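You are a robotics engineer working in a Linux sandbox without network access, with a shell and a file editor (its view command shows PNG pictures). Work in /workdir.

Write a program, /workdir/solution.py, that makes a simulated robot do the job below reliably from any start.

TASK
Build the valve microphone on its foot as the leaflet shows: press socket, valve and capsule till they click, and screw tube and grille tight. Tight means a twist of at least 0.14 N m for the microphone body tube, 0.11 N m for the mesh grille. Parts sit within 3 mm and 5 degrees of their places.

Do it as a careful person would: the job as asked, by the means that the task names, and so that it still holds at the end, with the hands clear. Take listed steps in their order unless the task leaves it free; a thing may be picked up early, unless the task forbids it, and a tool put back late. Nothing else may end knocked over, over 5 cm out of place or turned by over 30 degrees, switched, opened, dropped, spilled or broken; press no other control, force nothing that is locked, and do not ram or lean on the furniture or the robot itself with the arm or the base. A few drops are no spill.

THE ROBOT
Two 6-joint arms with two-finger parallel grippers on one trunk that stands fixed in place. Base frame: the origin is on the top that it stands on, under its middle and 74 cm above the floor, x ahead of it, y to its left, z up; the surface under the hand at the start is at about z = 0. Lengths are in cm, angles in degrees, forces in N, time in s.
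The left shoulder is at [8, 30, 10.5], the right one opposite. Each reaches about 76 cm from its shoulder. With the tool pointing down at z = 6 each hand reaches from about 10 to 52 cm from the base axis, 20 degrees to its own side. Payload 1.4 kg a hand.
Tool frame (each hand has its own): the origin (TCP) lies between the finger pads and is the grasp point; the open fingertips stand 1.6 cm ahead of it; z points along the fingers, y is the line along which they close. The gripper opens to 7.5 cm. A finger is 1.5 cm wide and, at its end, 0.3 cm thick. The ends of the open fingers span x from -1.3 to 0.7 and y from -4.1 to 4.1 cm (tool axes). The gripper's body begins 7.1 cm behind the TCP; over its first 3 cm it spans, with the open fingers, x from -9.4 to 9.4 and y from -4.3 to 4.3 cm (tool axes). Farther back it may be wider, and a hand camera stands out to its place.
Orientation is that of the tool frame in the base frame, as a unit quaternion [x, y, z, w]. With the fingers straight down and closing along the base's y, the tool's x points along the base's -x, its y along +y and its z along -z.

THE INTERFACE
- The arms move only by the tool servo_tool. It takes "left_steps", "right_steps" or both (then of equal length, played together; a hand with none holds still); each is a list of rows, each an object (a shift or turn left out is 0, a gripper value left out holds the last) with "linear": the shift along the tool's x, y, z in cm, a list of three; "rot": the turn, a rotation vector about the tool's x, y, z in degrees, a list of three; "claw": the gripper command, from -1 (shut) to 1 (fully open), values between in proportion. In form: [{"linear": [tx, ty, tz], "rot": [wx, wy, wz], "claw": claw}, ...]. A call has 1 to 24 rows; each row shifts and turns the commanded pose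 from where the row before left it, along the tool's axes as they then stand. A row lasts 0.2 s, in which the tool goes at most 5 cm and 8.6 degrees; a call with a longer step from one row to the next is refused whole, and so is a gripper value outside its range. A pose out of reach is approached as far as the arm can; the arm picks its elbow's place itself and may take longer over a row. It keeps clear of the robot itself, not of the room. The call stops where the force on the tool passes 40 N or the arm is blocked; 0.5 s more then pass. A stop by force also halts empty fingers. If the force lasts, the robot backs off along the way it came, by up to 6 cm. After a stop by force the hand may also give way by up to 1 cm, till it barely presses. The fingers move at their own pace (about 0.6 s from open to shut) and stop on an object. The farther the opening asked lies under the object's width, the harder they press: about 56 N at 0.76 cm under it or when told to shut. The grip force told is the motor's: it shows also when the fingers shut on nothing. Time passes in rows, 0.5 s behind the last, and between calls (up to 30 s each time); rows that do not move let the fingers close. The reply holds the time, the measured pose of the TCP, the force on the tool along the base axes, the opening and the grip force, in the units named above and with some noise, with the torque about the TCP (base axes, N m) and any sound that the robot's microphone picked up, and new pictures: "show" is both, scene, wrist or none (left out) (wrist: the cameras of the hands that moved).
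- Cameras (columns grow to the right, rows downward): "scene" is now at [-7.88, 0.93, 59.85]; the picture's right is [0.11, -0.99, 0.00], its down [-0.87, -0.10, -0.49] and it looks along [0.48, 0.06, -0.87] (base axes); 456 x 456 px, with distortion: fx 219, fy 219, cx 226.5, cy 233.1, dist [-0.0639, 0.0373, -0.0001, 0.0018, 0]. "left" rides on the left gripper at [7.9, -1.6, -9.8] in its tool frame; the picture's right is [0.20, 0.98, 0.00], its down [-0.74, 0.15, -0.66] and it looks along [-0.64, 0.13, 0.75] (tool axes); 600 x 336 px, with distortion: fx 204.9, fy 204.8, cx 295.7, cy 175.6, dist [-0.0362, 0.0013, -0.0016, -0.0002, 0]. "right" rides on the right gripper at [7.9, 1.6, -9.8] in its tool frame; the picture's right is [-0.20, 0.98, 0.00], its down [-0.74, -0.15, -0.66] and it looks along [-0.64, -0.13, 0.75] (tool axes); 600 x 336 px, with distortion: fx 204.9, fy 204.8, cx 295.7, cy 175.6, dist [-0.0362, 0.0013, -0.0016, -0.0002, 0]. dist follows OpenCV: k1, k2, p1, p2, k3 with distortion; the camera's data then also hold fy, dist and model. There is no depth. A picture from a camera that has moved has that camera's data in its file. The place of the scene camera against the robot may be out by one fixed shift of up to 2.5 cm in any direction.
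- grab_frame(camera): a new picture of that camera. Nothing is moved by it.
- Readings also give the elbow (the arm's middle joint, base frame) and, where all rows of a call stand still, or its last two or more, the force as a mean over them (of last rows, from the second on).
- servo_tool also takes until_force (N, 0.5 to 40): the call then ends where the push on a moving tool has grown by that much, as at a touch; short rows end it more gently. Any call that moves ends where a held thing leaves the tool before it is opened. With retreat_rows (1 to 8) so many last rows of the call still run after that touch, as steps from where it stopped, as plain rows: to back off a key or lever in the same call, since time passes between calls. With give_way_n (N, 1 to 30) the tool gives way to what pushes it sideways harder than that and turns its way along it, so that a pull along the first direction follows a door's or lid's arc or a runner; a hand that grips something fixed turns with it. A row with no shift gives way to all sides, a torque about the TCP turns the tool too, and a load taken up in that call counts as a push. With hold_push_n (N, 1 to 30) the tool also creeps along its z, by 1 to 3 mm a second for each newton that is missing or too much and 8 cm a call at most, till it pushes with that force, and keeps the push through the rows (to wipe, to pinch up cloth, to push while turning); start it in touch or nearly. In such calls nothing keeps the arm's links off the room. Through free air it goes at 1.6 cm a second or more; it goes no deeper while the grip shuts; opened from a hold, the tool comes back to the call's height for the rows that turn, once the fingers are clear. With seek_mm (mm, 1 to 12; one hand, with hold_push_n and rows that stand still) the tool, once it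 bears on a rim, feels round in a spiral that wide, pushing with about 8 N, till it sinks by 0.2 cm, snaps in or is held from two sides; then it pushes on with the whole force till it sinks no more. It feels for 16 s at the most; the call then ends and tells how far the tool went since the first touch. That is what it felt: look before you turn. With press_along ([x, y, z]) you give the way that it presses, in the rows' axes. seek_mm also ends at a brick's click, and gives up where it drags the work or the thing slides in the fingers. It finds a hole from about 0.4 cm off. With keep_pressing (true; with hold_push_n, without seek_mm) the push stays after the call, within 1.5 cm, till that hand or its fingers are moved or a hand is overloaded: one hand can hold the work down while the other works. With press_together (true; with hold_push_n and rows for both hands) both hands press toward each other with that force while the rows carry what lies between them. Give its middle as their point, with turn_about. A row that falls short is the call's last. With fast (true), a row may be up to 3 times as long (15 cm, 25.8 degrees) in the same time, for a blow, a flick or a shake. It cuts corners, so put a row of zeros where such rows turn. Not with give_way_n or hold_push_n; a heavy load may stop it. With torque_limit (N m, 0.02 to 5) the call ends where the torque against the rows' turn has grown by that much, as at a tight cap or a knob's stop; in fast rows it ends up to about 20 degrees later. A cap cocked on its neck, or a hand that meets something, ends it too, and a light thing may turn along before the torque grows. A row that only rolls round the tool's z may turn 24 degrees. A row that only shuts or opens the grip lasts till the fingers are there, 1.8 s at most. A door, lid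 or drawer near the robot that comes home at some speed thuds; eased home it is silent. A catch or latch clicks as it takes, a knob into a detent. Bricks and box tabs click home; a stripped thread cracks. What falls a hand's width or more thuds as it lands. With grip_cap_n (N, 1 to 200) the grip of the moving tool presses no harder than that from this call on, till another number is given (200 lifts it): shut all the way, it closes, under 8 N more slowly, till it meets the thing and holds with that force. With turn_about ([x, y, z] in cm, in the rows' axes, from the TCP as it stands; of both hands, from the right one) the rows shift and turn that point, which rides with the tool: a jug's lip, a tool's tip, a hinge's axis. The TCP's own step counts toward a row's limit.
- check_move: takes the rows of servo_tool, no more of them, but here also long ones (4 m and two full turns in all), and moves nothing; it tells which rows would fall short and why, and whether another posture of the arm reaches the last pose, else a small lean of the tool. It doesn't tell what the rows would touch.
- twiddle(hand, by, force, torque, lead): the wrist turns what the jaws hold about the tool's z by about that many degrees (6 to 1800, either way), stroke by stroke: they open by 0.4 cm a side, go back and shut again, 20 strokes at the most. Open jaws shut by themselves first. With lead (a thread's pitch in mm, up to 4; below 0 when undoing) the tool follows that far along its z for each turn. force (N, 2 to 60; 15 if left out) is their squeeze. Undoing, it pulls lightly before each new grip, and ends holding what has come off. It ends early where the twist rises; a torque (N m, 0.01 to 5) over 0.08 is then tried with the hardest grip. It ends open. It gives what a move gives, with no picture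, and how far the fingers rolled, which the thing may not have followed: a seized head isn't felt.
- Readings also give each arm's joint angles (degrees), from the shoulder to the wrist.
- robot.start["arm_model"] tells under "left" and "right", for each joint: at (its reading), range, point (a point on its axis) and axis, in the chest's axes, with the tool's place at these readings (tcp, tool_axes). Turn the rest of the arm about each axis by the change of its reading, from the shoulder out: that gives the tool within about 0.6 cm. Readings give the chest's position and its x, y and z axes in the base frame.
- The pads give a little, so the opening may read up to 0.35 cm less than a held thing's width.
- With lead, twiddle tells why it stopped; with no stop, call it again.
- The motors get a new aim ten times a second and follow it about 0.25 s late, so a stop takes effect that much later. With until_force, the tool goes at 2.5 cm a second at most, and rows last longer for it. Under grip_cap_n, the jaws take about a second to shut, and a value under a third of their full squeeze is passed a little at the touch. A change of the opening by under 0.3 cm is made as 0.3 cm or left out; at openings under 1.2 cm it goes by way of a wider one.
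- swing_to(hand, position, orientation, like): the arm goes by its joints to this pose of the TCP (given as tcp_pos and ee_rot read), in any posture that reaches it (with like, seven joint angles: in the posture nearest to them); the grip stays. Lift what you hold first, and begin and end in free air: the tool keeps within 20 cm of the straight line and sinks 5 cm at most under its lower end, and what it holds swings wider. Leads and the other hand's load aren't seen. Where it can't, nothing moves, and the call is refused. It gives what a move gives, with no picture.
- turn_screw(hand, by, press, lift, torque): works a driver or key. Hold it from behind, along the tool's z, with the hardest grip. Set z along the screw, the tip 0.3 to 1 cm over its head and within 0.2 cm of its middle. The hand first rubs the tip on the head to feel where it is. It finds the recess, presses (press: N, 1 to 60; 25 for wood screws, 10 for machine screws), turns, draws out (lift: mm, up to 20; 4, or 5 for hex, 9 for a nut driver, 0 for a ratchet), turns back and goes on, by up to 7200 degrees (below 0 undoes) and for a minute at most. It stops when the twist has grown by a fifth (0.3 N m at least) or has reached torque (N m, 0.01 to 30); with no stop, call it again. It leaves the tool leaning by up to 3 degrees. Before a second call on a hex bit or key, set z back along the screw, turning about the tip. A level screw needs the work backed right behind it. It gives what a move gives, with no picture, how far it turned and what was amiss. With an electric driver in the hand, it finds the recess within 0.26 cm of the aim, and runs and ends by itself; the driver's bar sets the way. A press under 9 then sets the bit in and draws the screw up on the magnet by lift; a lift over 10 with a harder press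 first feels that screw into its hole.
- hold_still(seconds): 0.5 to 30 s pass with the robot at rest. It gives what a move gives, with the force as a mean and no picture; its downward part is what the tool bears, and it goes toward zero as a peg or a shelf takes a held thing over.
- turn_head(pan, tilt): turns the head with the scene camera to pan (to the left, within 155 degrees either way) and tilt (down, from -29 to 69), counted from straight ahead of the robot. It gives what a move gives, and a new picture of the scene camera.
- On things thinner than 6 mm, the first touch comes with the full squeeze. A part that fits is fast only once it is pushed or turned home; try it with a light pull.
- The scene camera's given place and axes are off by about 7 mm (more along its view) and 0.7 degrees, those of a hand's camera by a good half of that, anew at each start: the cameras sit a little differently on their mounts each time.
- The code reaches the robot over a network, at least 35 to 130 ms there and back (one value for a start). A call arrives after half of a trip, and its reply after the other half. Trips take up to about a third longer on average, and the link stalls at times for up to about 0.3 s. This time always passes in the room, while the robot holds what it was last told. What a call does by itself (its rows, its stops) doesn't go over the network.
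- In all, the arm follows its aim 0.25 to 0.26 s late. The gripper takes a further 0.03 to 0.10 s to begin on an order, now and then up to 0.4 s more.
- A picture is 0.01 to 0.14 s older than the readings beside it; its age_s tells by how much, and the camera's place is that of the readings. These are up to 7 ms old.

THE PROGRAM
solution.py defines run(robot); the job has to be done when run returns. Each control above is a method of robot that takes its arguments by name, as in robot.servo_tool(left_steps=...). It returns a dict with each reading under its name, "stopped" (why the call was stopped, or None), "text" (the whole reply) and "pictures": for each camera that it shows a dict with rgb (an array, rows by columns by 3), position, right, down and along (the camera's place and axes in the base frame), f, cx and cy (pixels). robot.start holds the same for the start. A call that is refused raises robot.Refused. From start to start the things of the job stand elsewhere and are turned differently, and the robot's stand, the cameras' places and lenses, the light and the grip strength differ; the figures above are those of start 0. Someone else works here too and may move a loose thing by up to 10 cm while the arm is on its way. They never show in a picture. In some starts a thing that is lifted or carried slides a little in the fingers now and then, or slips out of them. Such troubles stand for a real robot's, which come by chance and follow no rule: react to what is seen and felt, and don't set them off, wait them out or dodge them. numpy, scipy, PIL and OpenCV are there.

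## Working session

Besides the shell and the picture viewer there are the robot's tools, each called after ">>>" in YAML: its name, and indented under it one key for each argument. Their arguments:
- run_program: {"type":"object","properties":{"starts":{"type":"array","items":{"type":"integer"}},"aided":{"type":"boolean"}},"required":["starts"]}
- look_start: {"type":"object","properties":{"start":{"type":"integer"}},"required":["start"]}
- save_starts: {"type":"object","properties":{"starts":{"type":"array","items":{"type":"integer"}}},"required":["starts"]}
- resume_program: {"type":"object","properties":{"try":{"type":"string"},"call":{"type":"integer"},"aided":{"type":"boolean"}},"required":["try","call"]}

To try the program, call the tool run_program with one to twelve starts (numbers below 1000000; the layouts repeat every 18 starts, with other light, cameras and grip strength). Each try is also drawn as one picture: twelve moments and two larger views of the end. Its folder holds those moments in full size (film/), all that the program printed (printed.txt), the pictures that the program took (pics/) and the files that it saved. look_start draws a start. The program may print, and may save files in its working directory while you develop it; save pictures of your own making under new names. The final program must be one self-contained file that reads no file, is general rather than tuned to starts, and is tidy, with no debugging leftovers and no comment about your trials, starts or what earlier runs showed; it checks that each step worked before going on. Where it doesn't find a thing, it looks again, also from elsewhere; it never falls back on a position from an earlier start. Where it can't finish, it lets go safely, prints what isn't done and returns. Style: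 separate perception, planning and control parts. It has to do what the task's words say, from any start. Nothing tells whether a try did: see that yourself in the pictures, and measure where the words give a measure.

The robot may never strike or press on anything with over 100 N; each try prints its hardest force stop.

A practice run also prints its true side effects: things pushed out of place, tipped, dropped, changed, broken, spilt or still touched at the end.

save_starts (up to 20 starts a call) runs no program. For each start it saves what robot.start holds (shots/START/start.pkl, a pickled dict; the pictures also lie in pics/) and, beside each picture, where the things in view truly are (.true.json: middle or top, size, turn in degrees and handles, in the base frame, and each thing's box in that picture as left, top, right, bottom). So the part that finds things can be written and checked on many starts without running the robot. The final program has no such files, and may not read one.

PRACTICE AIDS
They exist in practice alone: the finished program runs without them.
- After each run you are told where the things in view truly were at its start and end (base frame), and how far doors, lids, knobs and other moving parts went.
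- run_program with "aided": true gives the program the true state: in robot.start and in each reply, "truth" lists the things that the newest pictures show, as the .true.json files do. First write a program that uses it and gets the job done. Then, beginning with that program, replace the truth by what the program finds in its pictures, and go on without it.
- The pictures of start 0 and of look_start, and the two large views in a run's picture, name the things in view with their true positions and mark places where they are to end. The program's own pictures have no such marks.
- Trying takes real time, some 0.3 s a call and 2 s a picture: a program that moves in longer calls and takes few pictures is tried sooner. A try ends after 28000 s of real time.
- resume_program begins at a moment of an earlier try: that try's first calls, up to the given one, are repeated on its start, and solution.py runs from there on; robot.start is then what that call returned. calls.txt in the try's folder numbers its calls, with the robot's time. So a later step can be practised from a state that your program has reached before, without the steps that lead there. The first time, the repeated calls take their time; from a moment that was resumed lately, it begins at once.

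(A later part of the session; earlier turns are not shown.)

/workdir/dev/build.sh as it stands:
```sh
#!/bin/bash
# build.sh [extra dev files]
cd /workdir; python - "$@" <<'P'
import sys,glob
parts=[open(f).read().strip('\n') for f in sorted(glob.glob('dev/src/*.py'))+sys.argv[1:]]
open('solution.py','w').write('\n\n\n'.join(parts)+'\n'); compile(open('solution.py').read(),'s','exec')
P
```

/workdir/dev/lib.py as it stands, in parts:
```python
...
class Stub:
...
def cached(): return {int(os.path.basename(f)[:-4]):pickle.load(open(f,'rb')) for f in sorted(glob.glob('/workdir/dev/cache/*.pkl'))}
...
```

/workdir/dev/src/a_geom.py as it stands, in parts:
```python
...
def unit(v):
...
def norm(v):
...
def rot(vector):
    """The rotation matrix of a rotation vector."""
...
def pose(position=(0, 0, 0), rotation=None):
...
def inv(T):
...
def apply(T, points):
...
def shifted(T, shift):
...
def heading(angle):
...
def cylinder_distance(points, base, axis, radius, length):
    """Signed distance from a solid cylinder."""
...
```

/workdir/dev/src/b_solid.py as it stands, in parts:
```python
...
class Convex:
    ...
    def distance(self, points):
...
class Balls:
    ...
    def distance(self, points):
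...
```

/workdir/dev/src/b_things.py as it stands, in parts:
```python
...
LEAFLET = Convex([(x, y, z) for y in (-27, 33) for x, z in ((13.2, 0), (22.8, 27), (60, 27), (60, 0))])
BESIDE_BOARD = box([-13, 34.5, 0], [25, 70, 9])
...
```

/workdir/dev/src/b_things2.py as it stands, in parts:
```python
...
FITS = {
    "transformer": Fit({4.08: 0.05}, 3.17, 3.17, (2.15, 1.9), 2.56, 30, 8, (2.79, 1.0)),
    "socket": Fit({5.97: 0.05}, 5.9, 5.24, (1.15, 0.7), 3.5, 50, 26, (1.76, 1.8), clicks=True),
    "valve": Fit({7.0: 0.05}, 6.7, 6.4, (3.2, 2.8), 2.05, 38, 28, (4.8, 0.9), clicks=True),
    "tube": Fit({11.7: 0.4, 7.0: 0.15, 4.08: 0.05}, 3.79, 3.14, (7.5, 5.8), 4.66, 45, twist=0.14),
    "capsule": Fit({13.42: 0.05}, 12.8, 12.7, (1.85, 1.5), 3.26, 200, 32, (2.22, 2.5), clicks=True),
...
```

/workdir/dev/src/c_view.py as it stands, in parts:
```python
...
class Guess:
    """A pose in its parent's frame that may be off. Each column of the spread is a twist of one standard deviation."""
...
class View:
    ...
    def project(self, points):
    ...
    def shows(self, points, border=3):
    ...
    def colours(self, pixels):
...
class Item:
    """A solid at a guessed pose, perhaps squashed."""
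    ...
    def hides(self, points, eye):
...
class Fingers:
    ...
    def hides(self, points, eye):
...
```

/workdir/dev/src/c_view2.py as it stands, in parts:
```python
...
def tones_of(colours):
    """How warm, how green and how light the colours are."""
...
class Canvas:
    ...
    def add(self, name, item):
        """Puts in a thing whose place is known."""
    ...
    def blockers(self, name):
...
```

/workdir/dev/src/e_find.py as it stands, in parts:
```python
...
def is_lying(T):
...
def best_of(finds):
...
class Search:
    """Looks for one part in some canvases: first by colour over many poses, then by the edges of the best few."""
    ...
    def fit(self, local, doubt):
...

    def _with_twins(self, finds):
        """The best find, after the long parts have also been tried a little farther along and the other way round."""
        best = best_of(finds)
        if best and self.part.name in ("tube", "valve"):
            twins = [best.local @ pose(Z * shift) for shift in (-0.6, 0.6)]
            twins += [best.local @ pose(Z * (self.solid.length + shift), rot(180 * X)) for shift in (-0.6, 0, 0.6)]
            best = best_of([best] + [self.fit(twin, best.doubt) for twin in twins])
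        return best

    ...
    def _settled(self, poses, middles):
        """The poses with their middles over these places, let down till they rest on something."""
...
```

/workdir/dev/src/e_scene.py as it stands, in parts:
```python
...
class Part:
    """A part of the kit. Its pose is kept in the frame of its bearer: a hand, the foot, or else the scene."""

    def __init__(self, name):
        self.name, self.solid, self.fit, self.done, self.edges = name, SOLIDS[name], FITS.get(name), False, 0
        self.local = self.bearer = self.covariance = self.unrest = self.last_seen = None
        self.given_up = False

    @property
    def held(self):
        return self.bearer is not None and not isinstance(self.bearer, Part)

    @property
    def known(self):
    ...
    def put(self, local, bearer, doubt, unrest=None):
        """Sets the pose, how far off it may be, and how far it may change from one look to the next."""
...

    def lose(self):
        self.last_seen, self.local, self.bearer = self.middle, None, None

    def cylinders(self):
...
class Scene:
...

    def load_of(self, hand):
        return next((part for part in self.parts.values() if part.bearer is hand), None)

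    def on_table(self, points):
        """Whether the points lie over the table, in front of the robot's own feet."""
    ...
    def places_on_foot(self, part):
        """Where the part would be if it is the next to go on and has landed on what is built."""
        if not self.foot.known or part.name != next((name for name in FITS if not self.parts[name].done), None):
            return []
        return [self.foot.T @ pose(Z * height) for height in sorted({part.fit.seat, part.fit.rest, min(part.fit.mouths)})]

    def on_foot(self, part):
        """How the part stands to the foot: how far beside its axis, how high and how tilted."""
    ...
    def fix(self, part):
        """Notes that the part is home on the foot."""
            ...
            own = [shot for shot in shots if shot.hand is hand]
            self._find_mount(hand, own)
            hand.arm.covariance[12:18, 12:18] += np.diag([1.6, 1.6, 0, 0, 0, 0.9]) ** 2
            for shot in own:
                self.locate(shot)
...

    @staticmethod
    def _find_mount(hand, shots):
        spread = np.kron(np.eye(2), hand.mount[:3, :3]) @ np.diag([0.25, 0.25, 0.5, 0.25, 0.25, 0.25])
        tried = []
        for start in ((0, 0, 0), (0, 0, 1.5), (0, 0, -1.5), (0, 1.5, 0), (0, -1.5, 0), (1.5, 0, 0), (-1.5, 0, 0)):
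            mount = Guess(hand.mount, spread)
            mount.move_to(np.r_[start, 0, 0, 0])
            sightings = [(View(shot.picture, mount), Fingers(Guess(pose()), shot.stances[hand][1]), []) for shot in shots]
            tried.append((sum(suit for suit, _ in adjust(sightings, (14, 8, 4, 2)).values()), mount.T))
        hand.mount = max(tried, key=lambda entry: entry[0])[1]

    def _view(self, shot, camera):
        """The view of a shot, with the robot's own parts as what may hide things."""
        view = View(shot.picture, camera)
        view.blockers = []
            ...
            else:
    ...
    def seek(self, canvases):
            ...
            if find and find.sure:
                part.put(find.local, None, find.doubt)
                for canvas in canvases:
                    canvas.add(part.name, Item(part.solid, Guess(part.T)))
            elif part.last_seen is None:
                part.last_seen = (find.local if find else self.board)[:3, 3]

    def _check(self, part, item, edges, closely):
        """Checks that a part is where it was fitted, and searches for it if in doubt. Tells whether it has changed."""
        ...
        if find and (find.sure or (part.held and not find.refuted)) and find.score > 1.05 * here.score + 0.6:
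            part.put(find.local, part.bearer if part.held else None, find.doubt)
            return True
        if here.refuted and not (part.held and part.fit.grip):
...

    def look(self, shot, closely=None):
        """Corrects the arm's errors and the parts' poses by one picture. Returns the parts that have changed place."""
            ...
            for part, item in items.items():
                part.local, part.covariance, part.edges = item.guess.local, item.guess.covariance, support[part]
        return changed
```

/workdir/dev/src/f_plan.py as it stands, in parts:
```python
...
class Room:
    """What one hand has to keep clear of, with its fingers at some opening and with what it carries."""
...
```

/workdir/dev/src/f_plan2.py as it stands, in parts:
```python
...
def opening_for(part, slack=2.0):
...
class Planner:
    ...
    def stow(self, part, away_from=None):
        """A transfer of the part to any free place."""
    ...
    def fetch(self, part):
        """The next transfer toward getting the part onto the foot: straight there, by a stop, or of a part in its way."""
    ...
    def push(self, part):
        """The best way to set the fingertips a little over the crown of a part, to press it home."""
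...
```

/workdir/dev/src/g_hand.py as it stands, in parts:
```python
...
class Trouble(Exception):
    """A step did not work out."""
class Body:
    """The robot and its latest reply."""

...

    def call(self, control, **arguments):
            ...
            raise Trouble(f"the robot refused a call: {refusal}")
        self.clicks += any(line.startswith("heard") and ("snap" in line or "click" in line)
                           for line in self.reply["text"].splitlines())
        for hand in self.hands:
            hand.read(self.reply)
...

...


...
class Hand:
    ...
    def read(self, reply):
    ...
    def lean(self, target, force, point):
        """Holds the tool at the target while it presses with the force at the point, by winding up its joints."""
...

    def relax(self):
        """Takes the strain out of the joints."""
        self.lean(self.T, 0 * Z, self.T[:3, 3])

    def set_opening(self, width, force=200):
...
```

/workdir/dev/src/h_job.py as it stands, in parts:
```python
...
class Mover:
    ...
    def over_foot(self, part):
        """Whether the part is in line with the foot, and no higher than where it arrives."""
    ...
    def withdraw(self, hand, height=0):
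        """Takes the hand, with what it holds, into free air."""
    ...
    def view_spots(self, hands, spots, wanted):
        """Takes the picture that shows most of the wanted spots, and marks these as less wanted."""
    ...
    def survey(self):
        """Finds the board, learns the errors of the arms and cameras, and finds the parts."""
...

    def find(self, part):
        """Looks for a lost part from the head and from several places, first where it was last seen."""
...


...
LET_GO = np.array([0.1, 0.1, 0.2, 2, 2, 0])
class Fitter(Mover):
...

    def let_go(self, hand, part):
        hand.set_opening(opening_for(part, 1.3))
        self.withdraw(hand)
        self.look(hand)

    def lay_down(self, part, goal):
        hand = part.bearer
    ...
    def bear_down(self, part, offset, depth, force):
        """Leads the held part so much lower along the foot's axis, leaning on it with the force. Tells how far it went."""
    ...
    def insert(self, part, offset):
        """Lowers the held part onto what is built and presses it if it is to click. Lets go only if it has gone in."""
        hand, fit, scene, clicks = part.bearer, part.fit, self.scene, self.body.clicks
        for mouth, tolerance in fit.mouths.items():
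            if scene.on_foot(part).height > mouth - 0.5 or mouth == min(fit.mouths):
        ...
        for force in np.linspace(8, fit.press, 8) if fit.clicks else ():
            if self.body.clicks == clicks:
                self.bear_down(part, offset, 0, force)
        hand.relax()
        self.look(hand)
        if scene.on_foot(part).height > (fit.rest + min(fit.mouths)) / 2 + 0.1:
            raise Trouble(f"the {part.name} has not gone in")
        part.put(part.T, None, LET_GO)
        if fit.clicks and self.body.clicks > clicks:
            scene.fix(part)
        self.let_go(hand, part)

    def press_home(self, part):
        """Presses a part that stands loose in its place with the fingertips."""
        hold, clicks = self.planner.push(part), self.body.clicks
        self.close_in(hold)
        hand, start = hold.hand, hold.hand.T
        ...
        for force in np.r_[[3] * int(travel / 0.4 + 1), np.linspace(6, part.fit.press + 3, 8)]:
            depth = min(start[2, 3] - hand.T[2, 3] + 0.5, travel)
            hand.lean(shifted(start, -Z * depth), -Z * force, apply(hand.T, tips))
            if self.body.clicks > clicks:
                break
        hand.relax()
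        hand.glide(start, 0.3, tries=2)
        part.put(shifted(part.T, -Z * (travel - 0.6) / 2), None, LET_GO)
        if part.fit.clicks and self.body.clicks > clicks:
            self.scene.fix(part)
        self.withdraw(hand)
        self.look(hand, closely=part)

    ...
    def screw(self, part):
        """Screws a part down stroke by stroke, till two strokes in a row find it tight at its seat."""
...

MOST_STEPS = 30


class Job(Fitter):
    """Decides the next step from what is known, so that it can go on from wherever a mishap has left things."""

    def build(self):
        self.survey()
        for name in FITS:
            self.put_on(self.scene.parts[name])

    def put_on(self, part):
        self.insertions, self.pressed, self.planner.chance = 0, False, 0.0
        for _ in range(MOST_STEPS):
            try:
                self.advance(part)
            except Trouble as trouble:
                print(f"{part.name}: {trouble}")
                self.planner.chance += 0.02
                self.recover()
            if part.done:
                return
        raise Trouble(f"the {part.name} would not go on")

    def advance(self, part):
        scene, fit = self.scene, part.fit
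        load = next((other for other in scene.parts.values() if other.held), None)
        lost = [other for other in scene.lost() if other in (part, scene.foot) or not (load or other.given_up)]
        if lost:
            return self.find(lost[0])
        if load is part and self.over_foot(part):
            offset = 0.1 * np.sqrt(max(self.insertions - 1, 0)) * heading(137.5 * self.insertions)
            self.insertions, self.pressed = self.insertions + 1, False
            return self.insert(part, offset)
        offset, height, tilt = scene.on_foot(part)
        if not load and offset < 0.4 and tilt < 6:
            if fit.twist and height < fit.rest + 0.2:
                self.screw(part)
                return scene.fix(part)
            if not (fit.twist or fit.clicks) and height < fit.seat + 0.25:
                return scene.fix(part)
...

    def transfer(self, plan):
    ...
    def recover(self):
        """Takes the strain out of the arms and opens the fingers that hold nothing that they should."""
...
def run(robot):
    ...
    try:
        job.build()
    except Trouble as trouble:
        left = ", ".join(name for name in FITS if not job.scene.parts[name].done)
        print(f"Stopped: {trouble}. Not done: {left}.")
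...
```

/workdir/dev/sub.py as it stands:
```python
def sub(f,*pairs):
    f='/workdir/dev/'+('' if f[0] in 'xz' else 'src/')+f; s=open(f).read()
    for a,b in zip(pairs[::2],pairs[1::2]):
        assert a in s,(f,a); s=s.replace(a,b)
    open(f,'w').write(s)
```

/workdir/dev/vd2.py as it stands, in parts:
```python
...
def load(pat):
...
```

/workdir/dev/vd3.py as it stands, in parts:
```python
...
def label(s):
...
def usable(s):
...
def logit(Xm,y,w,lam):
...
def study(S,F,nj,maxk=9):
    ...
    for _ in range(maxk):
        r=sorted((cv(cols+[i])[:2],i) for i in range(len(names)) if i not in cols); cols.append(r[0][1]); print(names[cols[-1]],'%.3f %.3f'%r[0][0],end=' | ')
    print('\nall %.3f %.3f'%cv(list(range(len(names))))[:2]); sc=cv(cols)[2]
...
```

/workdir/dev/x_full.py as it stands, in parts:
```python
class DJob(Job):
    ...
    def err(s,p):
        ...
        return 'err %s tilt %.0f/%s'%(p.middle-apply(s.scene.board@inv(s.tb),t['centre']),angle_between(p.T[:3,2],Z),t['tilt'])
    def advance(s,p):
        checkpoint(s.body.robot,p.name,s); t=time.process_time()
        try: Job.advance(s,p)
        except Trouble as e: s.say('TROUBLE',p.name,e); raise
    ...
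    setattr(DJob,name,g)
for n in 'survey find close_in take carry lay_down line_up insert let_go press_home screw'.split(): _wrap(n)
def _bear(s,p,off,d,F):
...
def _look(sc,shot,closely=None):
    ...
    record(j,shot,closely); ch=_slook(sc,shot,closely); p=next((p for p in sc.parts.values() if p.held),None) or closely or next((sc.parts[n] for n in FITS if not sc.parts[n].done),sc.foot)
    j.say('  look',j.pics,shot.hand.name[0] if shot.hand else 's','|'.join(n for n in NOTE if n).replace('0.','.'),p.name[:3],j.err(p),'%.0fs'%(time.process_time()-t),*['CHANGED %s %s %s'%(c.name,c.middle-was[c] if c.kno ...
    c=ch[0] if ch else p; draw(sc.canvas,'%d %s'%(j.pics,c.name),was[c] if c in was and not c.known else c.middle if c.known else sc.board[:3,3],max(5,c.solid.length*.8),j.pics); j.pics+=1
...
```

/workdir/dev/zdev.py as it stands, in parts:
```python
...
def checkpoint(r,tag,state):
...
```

```bash
cd /workdir/dev; export OMP_NUM_THREADS=1; cat > src/c_view3.py <<'E'
# ======================================================================================================
# Perception: which way round the valve is
# ======================================================================================================

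VALVE_MIDDLE = 2.65
VALVE_REVERSED = pose(2 * VALVE_MIDDLE * Z, rot(180 * X))

# What speaks for the mirrored dome and against the dull base: in any view, and the more the end faces the camera.
# The columns are the end's warmth, its light and its dark shades, and the grain of each tone along and across the axis.
DOME_SIGNS = np.array([[0.0] * 9,
                       [0.0] * 9])


def end_looks(view, T):
    """The looks of the valve's two ends against those of its body, and how far the top end faces the camera."""
    axis, middle = T[:3, 2], apply(T, Z * VALVE_MIDDLE)
    side, grid = unit(np.cross(axis, middle - view.eye)), np.mgrid[-0.7:0.71:0.14, -0.7:0.71:0.14][..., None]
    disc, patches, looks = np.hypot(*grid[..., 0]) < 0.72, [], []
    for centre in middle + np.outer([0, 2, -2], axis):
        patches.append(tones_of(view.colours(view.project(
            centre + grid[0] * np.cross(side, unit(centre - view.eye)) + grid[1] * side))))
    for patch in patches[1:]:
        warm, _, light = patch[:, disc] - np.median(patches[0][:, disc], axis=1)[:, None]
        grain = np.sqrt(np.square(np.gradient(patch, axis=(1, 2)))[..., disc].mean(-1))
        looks.append(np.r_[warm.mean(), np.percentile(light, [85, 10]), np.log(grain + [0.004, 0.002, 0.005]).ravel()])
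    return looks[0], looks[1], axis @ unit(view.eye - middle)


def dome_odds(canvas, T):
    """By one near and free view, the log odds that the valve is the way round that the pose says."""
    view, core = canvas.view, apply(T, np.outer([0.2, 1.3, 2.6, 4, 5], Z))
    if (norm(core[2] - view.eye) > 36 or not view.shows(core, 6).all()
            or any(blocker.hides(core, view.eye).any() for blocker in canvas.blockers("valve"))):
        return 0
    top, bottom, facing = end_looks(view, T)
    odds = DOME_SIGNS[0] @ (top - bottom) + facing * DOME_SIGNS[1] @ (top + bottom)
    return np.clip(odds / 2, -3, 3) * (abs(facing) < 0.93)
E
cat > vd4.py <<'E'
from vd3 import *
S=[s for s in load('*') if usable(s)]; S=[s for s in S if not (s['held'] and not is_lying(s['T'])) and abs(s['T'][:3,2]@unit(s['view'].eye-apply(s['T'],2.6*Z)))<.93]; rng=np.random.default_rng(0); nj=8; A=[]
for s in S:
    for k in range(nj):
        T=s['T']; side=unit(np.cross(T[:3,2],T[:3,3]-s['view'].eye)); d=rng.normal(size=2)*[.17,.07]*(k>0)
        a,b,c=end_looks(s['view'],shifted(T,d[0]*T[:3,2]+d[1]*side)); A.append(np.r_[a-b,c*(a+b)])
A=np.array(A); sd=np.sqrt((A**2).mean(0)); A/=sd; y=np.repeat([label(s) for s in S],nj); grp=np.repeat([s['tag'].split('.')[0] for s in S],nj); gs=sorted(set(grp)); w=np.ones(len(y))/nj
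for lam in (1,.3,.1):
    sc=np.zeros(len(y))
    for g in gs: sc[grp==g]=A[grp==g]@logit(A[grp!=g],y[grp!=g],w[grp!=g],lam)
    print(lam,len(S),'%.3f %.3f'%(np.mean(np.logaddexp(0,-y*sc)),np.mean(y*sc<0)),'median',np.median(y*sc),[(s['tag'],round(float(x),1)) for s,x in zip(S,(y*sc)[::nj]) if x<0.5])
b=(logit(A,y,w,.15)/sd).round(1).reshape(2,9); print(b.tolist())
f='src/c_view3.py'; t=open(f).read(); i=t.index('DOME_SIGNS = '); k=t.index('\n\n',i)
open(f,'w').write(t[:i]+'DOME_SIGNS = np.array([%s,\n                       %s])'%tuple(b.tolist())+t[k:])
E
python vd4.py
```

```text
1 316 0.051 0.016 median 5.11880297589974 [('26s8.31', 0.0), ('26s8.32', -1.6), ('26s8.42', -1.3), ('30s48.7', 0.1), ('c9.3', -0.4)]
0.3 316 0.042 0.017 median 6.663830017732268 [('26s8.31', -0.0), ('26s8.32', -2.1), ('26s8.42', -1.1), ('c9.3', -0.5)]
0.1 316 0.044 0.020 median 8.536641936661082 [('26s8.31', -0.2), ('26s8.32', -2.7), ('26s8.42', -0.9), ('26s8.44', 0.0), ('26s8.45', 0.1), ('26s8.46', 0.3), ('c9.3', -0.7)]
[[1.1, 3.7, 2.2, 2.5, 1.7, 5.5, 2.5, 2.3, -1.1], [-16.4, 6.6, 4.9, 0.4, 0.2, -0.3, 0.5, 0.2, -0.0]]
```

```bash
cd /workdir/dev; export OMP_NUM_THREADS=1; python - <<'E'
from sub import sub
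sub('e_scene.py','''        self.given_up = False
''','''        self.given_up, self.sense = False, 0.0
''','''    def lose(self):
        self.last_seen, self.local, self.bearer = self.middle, None, None
''','''    def found(self, find):
        """Takes over a find. A valve that has barely moved is taken to be the same way round as before."""
        local = find.local
        if self.name == "valve" and self.known and not self.held:
            alike = local[:3, 2] @ self.T[:3, 2]
            if abs(alike) < 0.8 or norm(apply(local, Z * VALVE_MIDDLE) - self.middle) > 3:
                self.sense = 0.0
            elif alike < 0:
                local = local @ VALVE_REVERSED
        self.put(local, self.bearer if self.held else None, find.doubt)

    def lose(self):
        self.last_seen, self.local, self.bearer, self.sense = self.middle, None, None, 0.0
''','''                part.put(find.local, None, find.doubt)
                for canvas in canvases:
                    canvas.add(part.name, Item(part.solid, Guess(part.T)))
''','''                part.found(find)
                for canvas in canvases:
                    canvas.add(part.name, Item(part.solid, Guess(part.T)))
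                self._orient(part, canvases)
''','''            part.put(find.local, part.bearer if part.held else None, find.doubt)
''','''            part.found(find)
''','''    def _check(self, part, item, edges, closely):''','''    @staticmethod
    def _orient(part, canvases):
        """Adds up what the canvases tell of the valve's way round. Turns it if they speak against it, and says so."""
        if part.name != "valve" or not part.known or part.held or part.done:
            return False
        part.sense = min(part.sense + sum(dome_odds(canvas, part.T) for canvas in canvases), 12)
        if part.sense > -1:
            return False
        part.sense = -part.sense
        part.put(part.local @ VALVE_REVERSED, None, np.array([0.3, 0.3, 0.1, 2, 2, 3]))
        return True

    def _check(self, part, item, edges, closely):''','''                part.local, part.covariance, part.edges = item.guess.local, item.guess.covariance, support[part]
        return changed''','''                part.local, part.covariance, part.edges = item.guess.local, item.guess.covariance, support[part]
        return changed + [part for part in items if self._orient(part, [self.canvas])]''',
'''    """A part of the kit. Its pose is kept in the frame of its bearer: a hand, the foot, or else the scene."""
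''','''    """A part of the kit. Its pose is kept in the frame of its bearer: a hand, the foot, or else the scene.

    The valve's sense is the log odds that it is the way round that its pose says.
    """
''')
sub('e_find.py','''    def _with_twins(self, finds):
        """The best find, after the long parts have also been tried a little farther along and the other way round."""
        best = best_of(finds)
        if best and self.part.name in ("tube", "valve"):
            twins = [best.local @ pose(Z * shift) for shift in (-0.6, 0.6)]
            twins += [best.local @ pose(Z * (self.solid.length + shift), rot(180 * X)) for shift in (-0.6, 0, 0.6)]
''','''    def _with_twins(self, finds):
        """The best find, after the long parts have also been tried a little farther along and the other way round."""
        best = best_of(finds)
        if best and self.part.name in ("tube", "valve"):
            twins = [best.local @ pose(Z * shift) for shift in (-0.6, 0.6)]
            if not self.part.held:
                twins += [best.local @ pose(Z * (self.solid.length + shift), rot(180 * X)) for shift in (-0.6, 0, 0.6)]
''')
sub('g_hand.py','''        self.clicks += any(line.startswith("heard") and ("snap" in line or "click" in line)
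                           for line in self.reply["text"].splitlines())
''','''        heard = " ".join(line for line in self.reply["text"].splitlines() if line.startswith("heard"))
        self.clicks += heard.count("snap") + heard.count("click") - heard.count("pop")
''','''    """The robot and its latest reply."""''','''    """The robot, its latest reply, and how many parts it has heard click home and not come out again."""''',
'''    def relax(self):
        """Takes the strain out of the joints."""
        self.lean(self.T, 0 * Z, self.T[:3, 3])
''','''    def relax(self, push=0):
        """Takes the strain out of the joints, all but a downward push."""
        self.lean(self.T, -push * Z, self.T[:3, 3])
''')
sub('h_job.py','''        hand, fit, scene, clicks = part.bearer, part.fit, self.scene, self.body.clicks
''','''        hand, fit, scene = part.bearer, part.fit, self.scene
''','''            if self.body.clicks == clicks:
                self.bear_down(part, offset, 0, force)
        hand.relax()
        self.look(hand)
        if scene.on_foot(part).height > (fit.rest + min(fit.mouths)) / 2 + 0.1:
            raise Trouble(f"the {part.name} has not gone in")
        part.put(part.T, None, LET_GO)
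        if fit.clicks and self.body.clicks > clicks:
            scene.fix(part)
        self.let_go(hand, part)
''','''            clicked = self.new_clicks() > 0
            self.bear_down(part, offset, 0, force)
            if clicked:
                break
        hand.relax(5 * fit.clicks)
        if self.new_clicks() <= 0:
            self.look(hand)
            if scene.on_foot(part).height > (fit.rest + min(fit.mouths)) / 2 + 0.1:
                raise Trouble(f"the {part.name} has not gone in")
        part.put(part.T, None, LET_GO)
        self.let_go(hand, part)
''','''        hand.set_opening(opening_for(part, 1.3))
        self.withdraw(hand)
        self.look(hand)
''','''        hand.set_opening(opening_for(part, 1.3))
        self.settle(part)
        self.withdraw(hand)
        self.look(hand)
''','''    def let_go(self, hand, part):''','''    def new_clicks(self):
        """How many more parts have been heard to click home than are noted as done."""
        return self.body.clicks - sum(part.done and part.fit.clicks for part in self.scene.parts.values())

    def settle(self, part):
        if part.fit.clicks and not part.held and self.new_clicks() > 0:
            self.scene.fix(part)

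    def let_go(self, hand, part):''',
'''        hold, clicks = self.planner.push(part), self.body.clicks
''','''        hold = self.planner.push(part)
''','''            depth = min(start[2, 3] - hand.T[2, 3] + 0.5, travel)
            hand.lean(shifted(start, -Z * depth), -Z * force, apply(hand.T, tips))
            if self.body.clicks > clicks:
                break
''','''            depth, clicked = min(start[2, 3] - hand.T[2, 3] + 0.5, travel), self.new_clicks() > 0
            hand.lean(shifted(start, -Z * depth), -Z * force, apply(hand.T, tips))
            if clicked:
                break
''','''        if part.fit.clicks and self.body.clicks > clicks:
            self.scene.fix(part)
        self.withdraw(hand)
''','''        self.settle(part)
        self.withdraw(hand)
''',
'''        for name in FITS:
            self.put_on(self.scene.parts[name])
''','''        for name in FITS:
            self.put_on(self.scene.parts[name])
''',
'''        if load is part and self.over_foot(part):
''','''        self.settle(part)
        if part.done:
            return None
        if part.name == "valve" and not load and part.sense < 0.5 and self.inspections < 3:
            self.inspections += 1
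            return self.inspect(part)
        if load is part and self.over_foot(part):
''','''self.insertions, self.pressed, self.planner.chance = 0, False, 0.0''','''self.insertions, self.inspections, self.pressed, self.planner.chance = 0, 0, False, 0.0''',
'''    def find(self, part):''','''    def inspect(self, part):
        """Looks at a part from one more place."""
        spots = part.middle + self.rng.normal(size=(8, 3)) * [3, 3, 0]
        self.scene.look(self.view_spots(self.hands, spots, np.ones(len(spots))), closely=part)

    def find(self, part):''')
E
grep -n "def advance" -A36 src/h_job.py
```

```text
325:    def advance(self, part):
326-        scene, fit = self.scene, part.fit
327-        load = next((other for other in scene.parts.values() if other.held), None)
328-        lost = [other for other in scene.lost() if other in (part, scene.foot) or not (load or other.given_up)]
329-        if lost:
330-            return self.find(lost[0])
331-        self.settle(part)
332-        if part.done:
333-            return None
334-        if part.name == "valve" and not load and part.sense < 0.5 and self.inspections < 3:
335-            self.inspections += 1
336-            return self.inspect(part)
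337-        if load is part and self.over_foot(part):
338-            offset = 0.1 * np.sqrt(max(self.insertions - 1, 0)) * heading(137.5 * self.insertions)
339-            self.insertions, self.pressed = self.insertions + 1, False
340-            return self.insert(part, offset)
341-        offset, height, tilt = scene.on_foot(part)
342-        if not load and offset < 0.4 and tilt < 6:
343-            if fit.twist and height < fit.rest + 0.2:
344-                self.screw(part)
345-                return scene.fix(part)
346-            if not (fit.twist or fit.clicks) and height < fit.seat + 0.25:
347-                return scene.fix(part)
348-            if fit.press and height < min(fit.mouths) + 0.1 and not self.pressed:
349-                self.pressed = True
350-                return self.press_home(part)
351-        self.transfer(self.planner.stow(load, part) if load and load is not part else self.planner.fetch(part))
352-
353-    def transfer(self, plan):
354-        if plan is None:
355-            raise Trouble("no hand can take it to its place")
356-        part = plan.hold.part
357-        if not part.held:
358-            self.take(plan.hold)
359-        if plan.goal is not None:
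360-            self.lay_down(part, plan.goal)
361-        elif not self.over_foot(part):
```

```bash
cd /workdir/dev; export OMP_NUM_THREADS=1; python - <<'E'
from sub import sub
s=open('src/h_job.py').read()
a=s.index('MOST_STEPS = 30'); b=s.index('    def transfer(self, plan):')
new='''MOST_STEPS = 30
SURE_SENSE = 2.5


class Job(Fitter):
    """Decides the next step from what is known, so that it can go on from wherever a mishap has left things."""

    def __init__(self, robot):
        super().__init__(robot)
        self.tried = {part: collections.Counter() for part in self.scene.parts.values()}

    def build(self):
        for part in iter(self.scene.next_part, None):
            tried = self.tried[part]
            tried["steps"] += 1
            if tried["steps"] > MOST_STEPS:
                raise Trouble(f"the {part.name} would not go on")
            self.planner.chance = 0.02 * tried["troubles"]
            try:
                self.advance(part, tried)
            except Trouble as trouble:
                if not tried[str(trouble)]:
                    print(f"While fitting the {part.name}: {trouble}.")
                tried.update(["troubles", str(trouble)])
                self.recover()
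            self.heed_clicks()

    def advance(self, part, tried):
        """Takes one step toward getting the part home."""
        scene, fit = self.scene, part.fit
        load = next((other for other in scene.parts.values() if other.held), None)
        lost = [other for other in scene.lost() if other in (part, scene.foot) or not (load or other.given_up)]
        if lost:
            return self.find(lost[0])
        if part.name == "valve" and not load and part.sense < SURE_SENSE and tried["looks"] < 3 + 2 * tried["insertions"]:
            tried["looks"] += 1
            return self.inspect(part)
        if load is part and self.over_foot(part):
            offset = 0.1 * np.sqrt(max(tried["insertions"] - 1, 0)) * heading(137.5 * tried["insertions"])
            tried["insertions"] += 1
            return self.insert(part, offset)
        offset, height, tilt = scene.on_foot(part)
        if not load and offset < 0.4 and tilt < 6:
            if fit.twist and height < fit.rest + 0.2:
                self.screw(part)
                return scene.fix(part)
            if not (fit.twist or fit.clicks) and height < fit.seat + 0.25:
                return scene.fix(part)
            if fit.press and height < min(fit.mouths) + 0.1 and tried["presses"] < max(tried["insertions"], 1):
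                tried["presses"] += 1
                return self.press_home(part)
        return self.transfer(self.planner.stow(load, part) if load and load is not part else self.planner.fetch(part))

'''
open('src/h_job.py','w').write(s[:a]+new+s[b:])
sub('h_job.py','''    def settle(self, part):
        if part.fit.clicks and not part.held and self.new_clicks() > 0:
            self.scene.fix(part)
''','''    def heed_clicks(self):
        """Notes the next part as home if it has clicked, and the last one as loose if it has popped out again."""
        part = self.scene.next_part()
        done = [other for other in self.scene.parts.values() if other.done]
        if self.new_clicks() > 0 and part and part.fit.clicks and not part.held:
            self.scene.fix(part)
        elif self.new_clicks() < 0 and done[-1].fit.clicks:
            done[-1].put(done[-1].T, None, LET_GO)
            done[-1].done = False
        elif self.new_clicks() < 0:
            print("A part that is built in was heard to come loose.")
            self.body.clicks += 1
''','self.settle(part)','self.heed_clicks()',
'''        part.put(part.T, None, LET_GO)
        self.let_go(hand, part)
''','''        part.put(part.T, None, LET_GO)
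        part.sense = 0.0
        self.let_go(hand, part)
''',
'''    try:
        job.build()
''','''    try:
        job.survey()
        job.build()
''')
sub('e_scene.py','''    def load_of(self, hand):''','''    def next_part(self):
        return next((self.parts[name] for name in FITS if not self.parts[name].done), None)

    def load_of(self, hand):''','''part.name != next((name for name in FITS if not self.parts[name].done), None):''','part is not self.next_part():')
sub('x_full.py','''    def advance(s,p):
        checkpoint(s.body.robot,p.name,s); t=time.process_time()
        try: Job.advance(s,p)''','''    def advance(s,p,tr):
        checkpoint(s.body.robot,p.name,s); t=time.process_time()
        try: Job.advance(s,p,tr)''','''        for name in FITS:
            if not j.scene.parts[name].done: j.put_on(j.scene.parts[name])
''','''        j.build()
''',"'survey find close_in","'survey find inspect close_in","p.name[:3],j.err(p),'%.0fs'","p.name[:3],j.err(p),*['sense %.1f'%p.sense]*(p.name=='valve'),'%.0fs'")
E
cat p1.py; cat > mv.py <<'E'
import pickle,glob,numpy as np
for f in sorted(glob.glob('/workdir/runs/0[23]*/log.pkl'))+sorted(glob.glob('/workdir/runs/007*/log.pkl')):
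    L=pickle.load(open(f,'rb')); last={}
    for i,l in enumerate(L):
        o=l[2] if len(l)>2 and isinstance(l[2],dict) else l[1]
        for t in o.get('truth',[]):
            n=t['name']; c=np.array(t['centre'])
            if n in last and np.linalg.norm((c-last[n][0])[:2])>2.5 and abs(c[2]-last[n][0][2])<1.3 and c[2]<6.5 and min(o['left_finger_force'],1e9)<5 and o['right_finger_force']<5:
                d=min(np.linalg.norm(np.array(o[h+'_tcp_pos'])-last[n][0]) for h in('left','right'))
                print(f.split('/')[3],i,n[-9:],last[n][0],'->',c,'d %.1f'%np.linalg.norm(c-last[n][0]),'yaw',last[n][1],t.get('yaw'),'tilt',t.get('tilt'),'hand %.0f'%d)
            last[n]=(c,t.get('yaw'))
E
python mv.py
```

```text
from lib import *
C=cached(); sel=[int(a) for a in sys.argv[1].split(',') if a] if ',' in sys.argv[1] else sorted(C)[int(sys.argv[1])::2]
for n in sel:
    c=C[n]; j=Job(Stub(pickle.load(open('/workdir/runs/024_start20/log.pkl','rb'))[0][2])); sc=j.scene; sc.board,sc.origin=c['board'],c['origin']; out=[]
    for k,T in c['poses'].items(): sc.parts[k].put(T,None,np.zeros(6))
    for name in FITS:
        p=sc.parts[name]; o=name[:3]
        for step in range(4):
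            t=time.time(); pl=j.planner.fetch(p)
            if pl is None: o+=' NONE'; break
            h=pl.hold; o+=' %s%s%.0f%s %.1f'%('' if h.part is p else '['+h.part.name+']',h.hand.name[0],np.degrees(np.arctan2(-h.grasp[0,2],-h.grasp[2,2])),'n' if h.opening<opening_for(h.part) else '',pl.score)+('(%.0fs)'%(time.time()-t) if time.time()-t>4 else '')
            if pl.goal is None: break
            o+='>'; h.part.local=pl.goal
        p.put(sc.foot.T@pose(Z*p.fit.rest),None,np.zeros(6))
        if p.fit.twist: h,turn=j.planner.stroke(p); o+=' S%d'%turn
        if name in('capsule','foam') and not j.planner.push(p): o+=' NOPUSH'
        sc.fix(p); out.append(o)
    print(n,'|'.join(out),flush=True)
024_start30 2 sh grille [ 33.8 -27.2   3.5] -> [ 37.4 -31.4   3.5] d 5.5 yaw -35.0 -35.0 tilt 0 hand 19
026_start2 543 sh grille [ 27.4 -19.    3.5] -> [ 28.  -12.4   3.5] d 6.6 yaw -163.0 -160.0 tilt 0 hand 3
026_start8 198 ass valve [35.5  3.5  2.2] -> [42.8 -2.5  2.1] d 9.4 yaw -39.0 142.0 tilt 89 hand 14
030_start50 86 e capsule [21.3 -7.8  2.2] -> [26.5 -7.5  2.2] d 5.2 yaw -144.0 -160.0 tilt 0 hand 10
```

```bash
cd /workdir; export OMP_NUM_THREADS=1; dev/build.sh dev/zdev.py dev/x_full.py; cd dev; cat > p2.py <<'E'
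# planner under random moves of the next part
from lib import *
C=cached(); rng=np.random.default_rng(int(sys.argv[1])); start=pickle.load(open('/workdir/runs/024_start20/log.pkl','rb'))[0][2]
for n in sorted(C)*int(sys.argv[2]):
    c=C[n]; j=Job(Stub(start)); sc=j.scene; sc.board,sc.origin=c['board'],c['origin']; out=[]
    for k,T in c['poses'].items(): sc.parts[k].put(T,None,np.zeros(6))
    for name in FITS:
        p=sc.parts[name]; T0=p.T; S=Search(sc,p,[])
        for _ in range(100):
            T=S._settled((pose(rotation=rot(rng.normal()*15*Z))@T0 if is_lying(T0) else pose())[None],p.middle+heading(rng.uniform(0,360))*rng.uniform(4,10))[0]
            core=apply(T,np.linspace(0*Z,Z*p.solid.length,5)); cyl=Room(sc,j.hands[0],0,leave_out=[p]).cylinders
            ob=apply(inv(sc.board),core)
            if min(cylinder_distance(core,*cy).min() for cy in cyl)>p.solid.radius+.7 and LEAFLET.distance(ob).min()>p.solid.radius+.3 and BESIDE_BOARD.distance(ob).min()>p.solid.radius and sc.on_table(core).all(): break
        p.put(T,None,np.zeros(6)); o=''; m=p.middle
        for step in range(4):
            pl=j.planner.fetch(p)
            if pl is None: o='NONE'; break
            if pl.goal is None: break
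            pl.hold.part.local=pl.goal
        else: o='LOOP'
        if o: print(n,name,o,step,'base',m-sc.origin,'board',apply(inv(sc.board),m),'axis',T[:3,2],flush=True); pickle.dump((n,name,T),open(f'/tmp/fail_{sys.argv[1]}_{n}_{name}.pkl','wb'))
        sc.fix(p)
print('end')
E
nice python p2.py 0 2 > /tmp/p2.txt 2>&1 &
```

```text
(no output)
```

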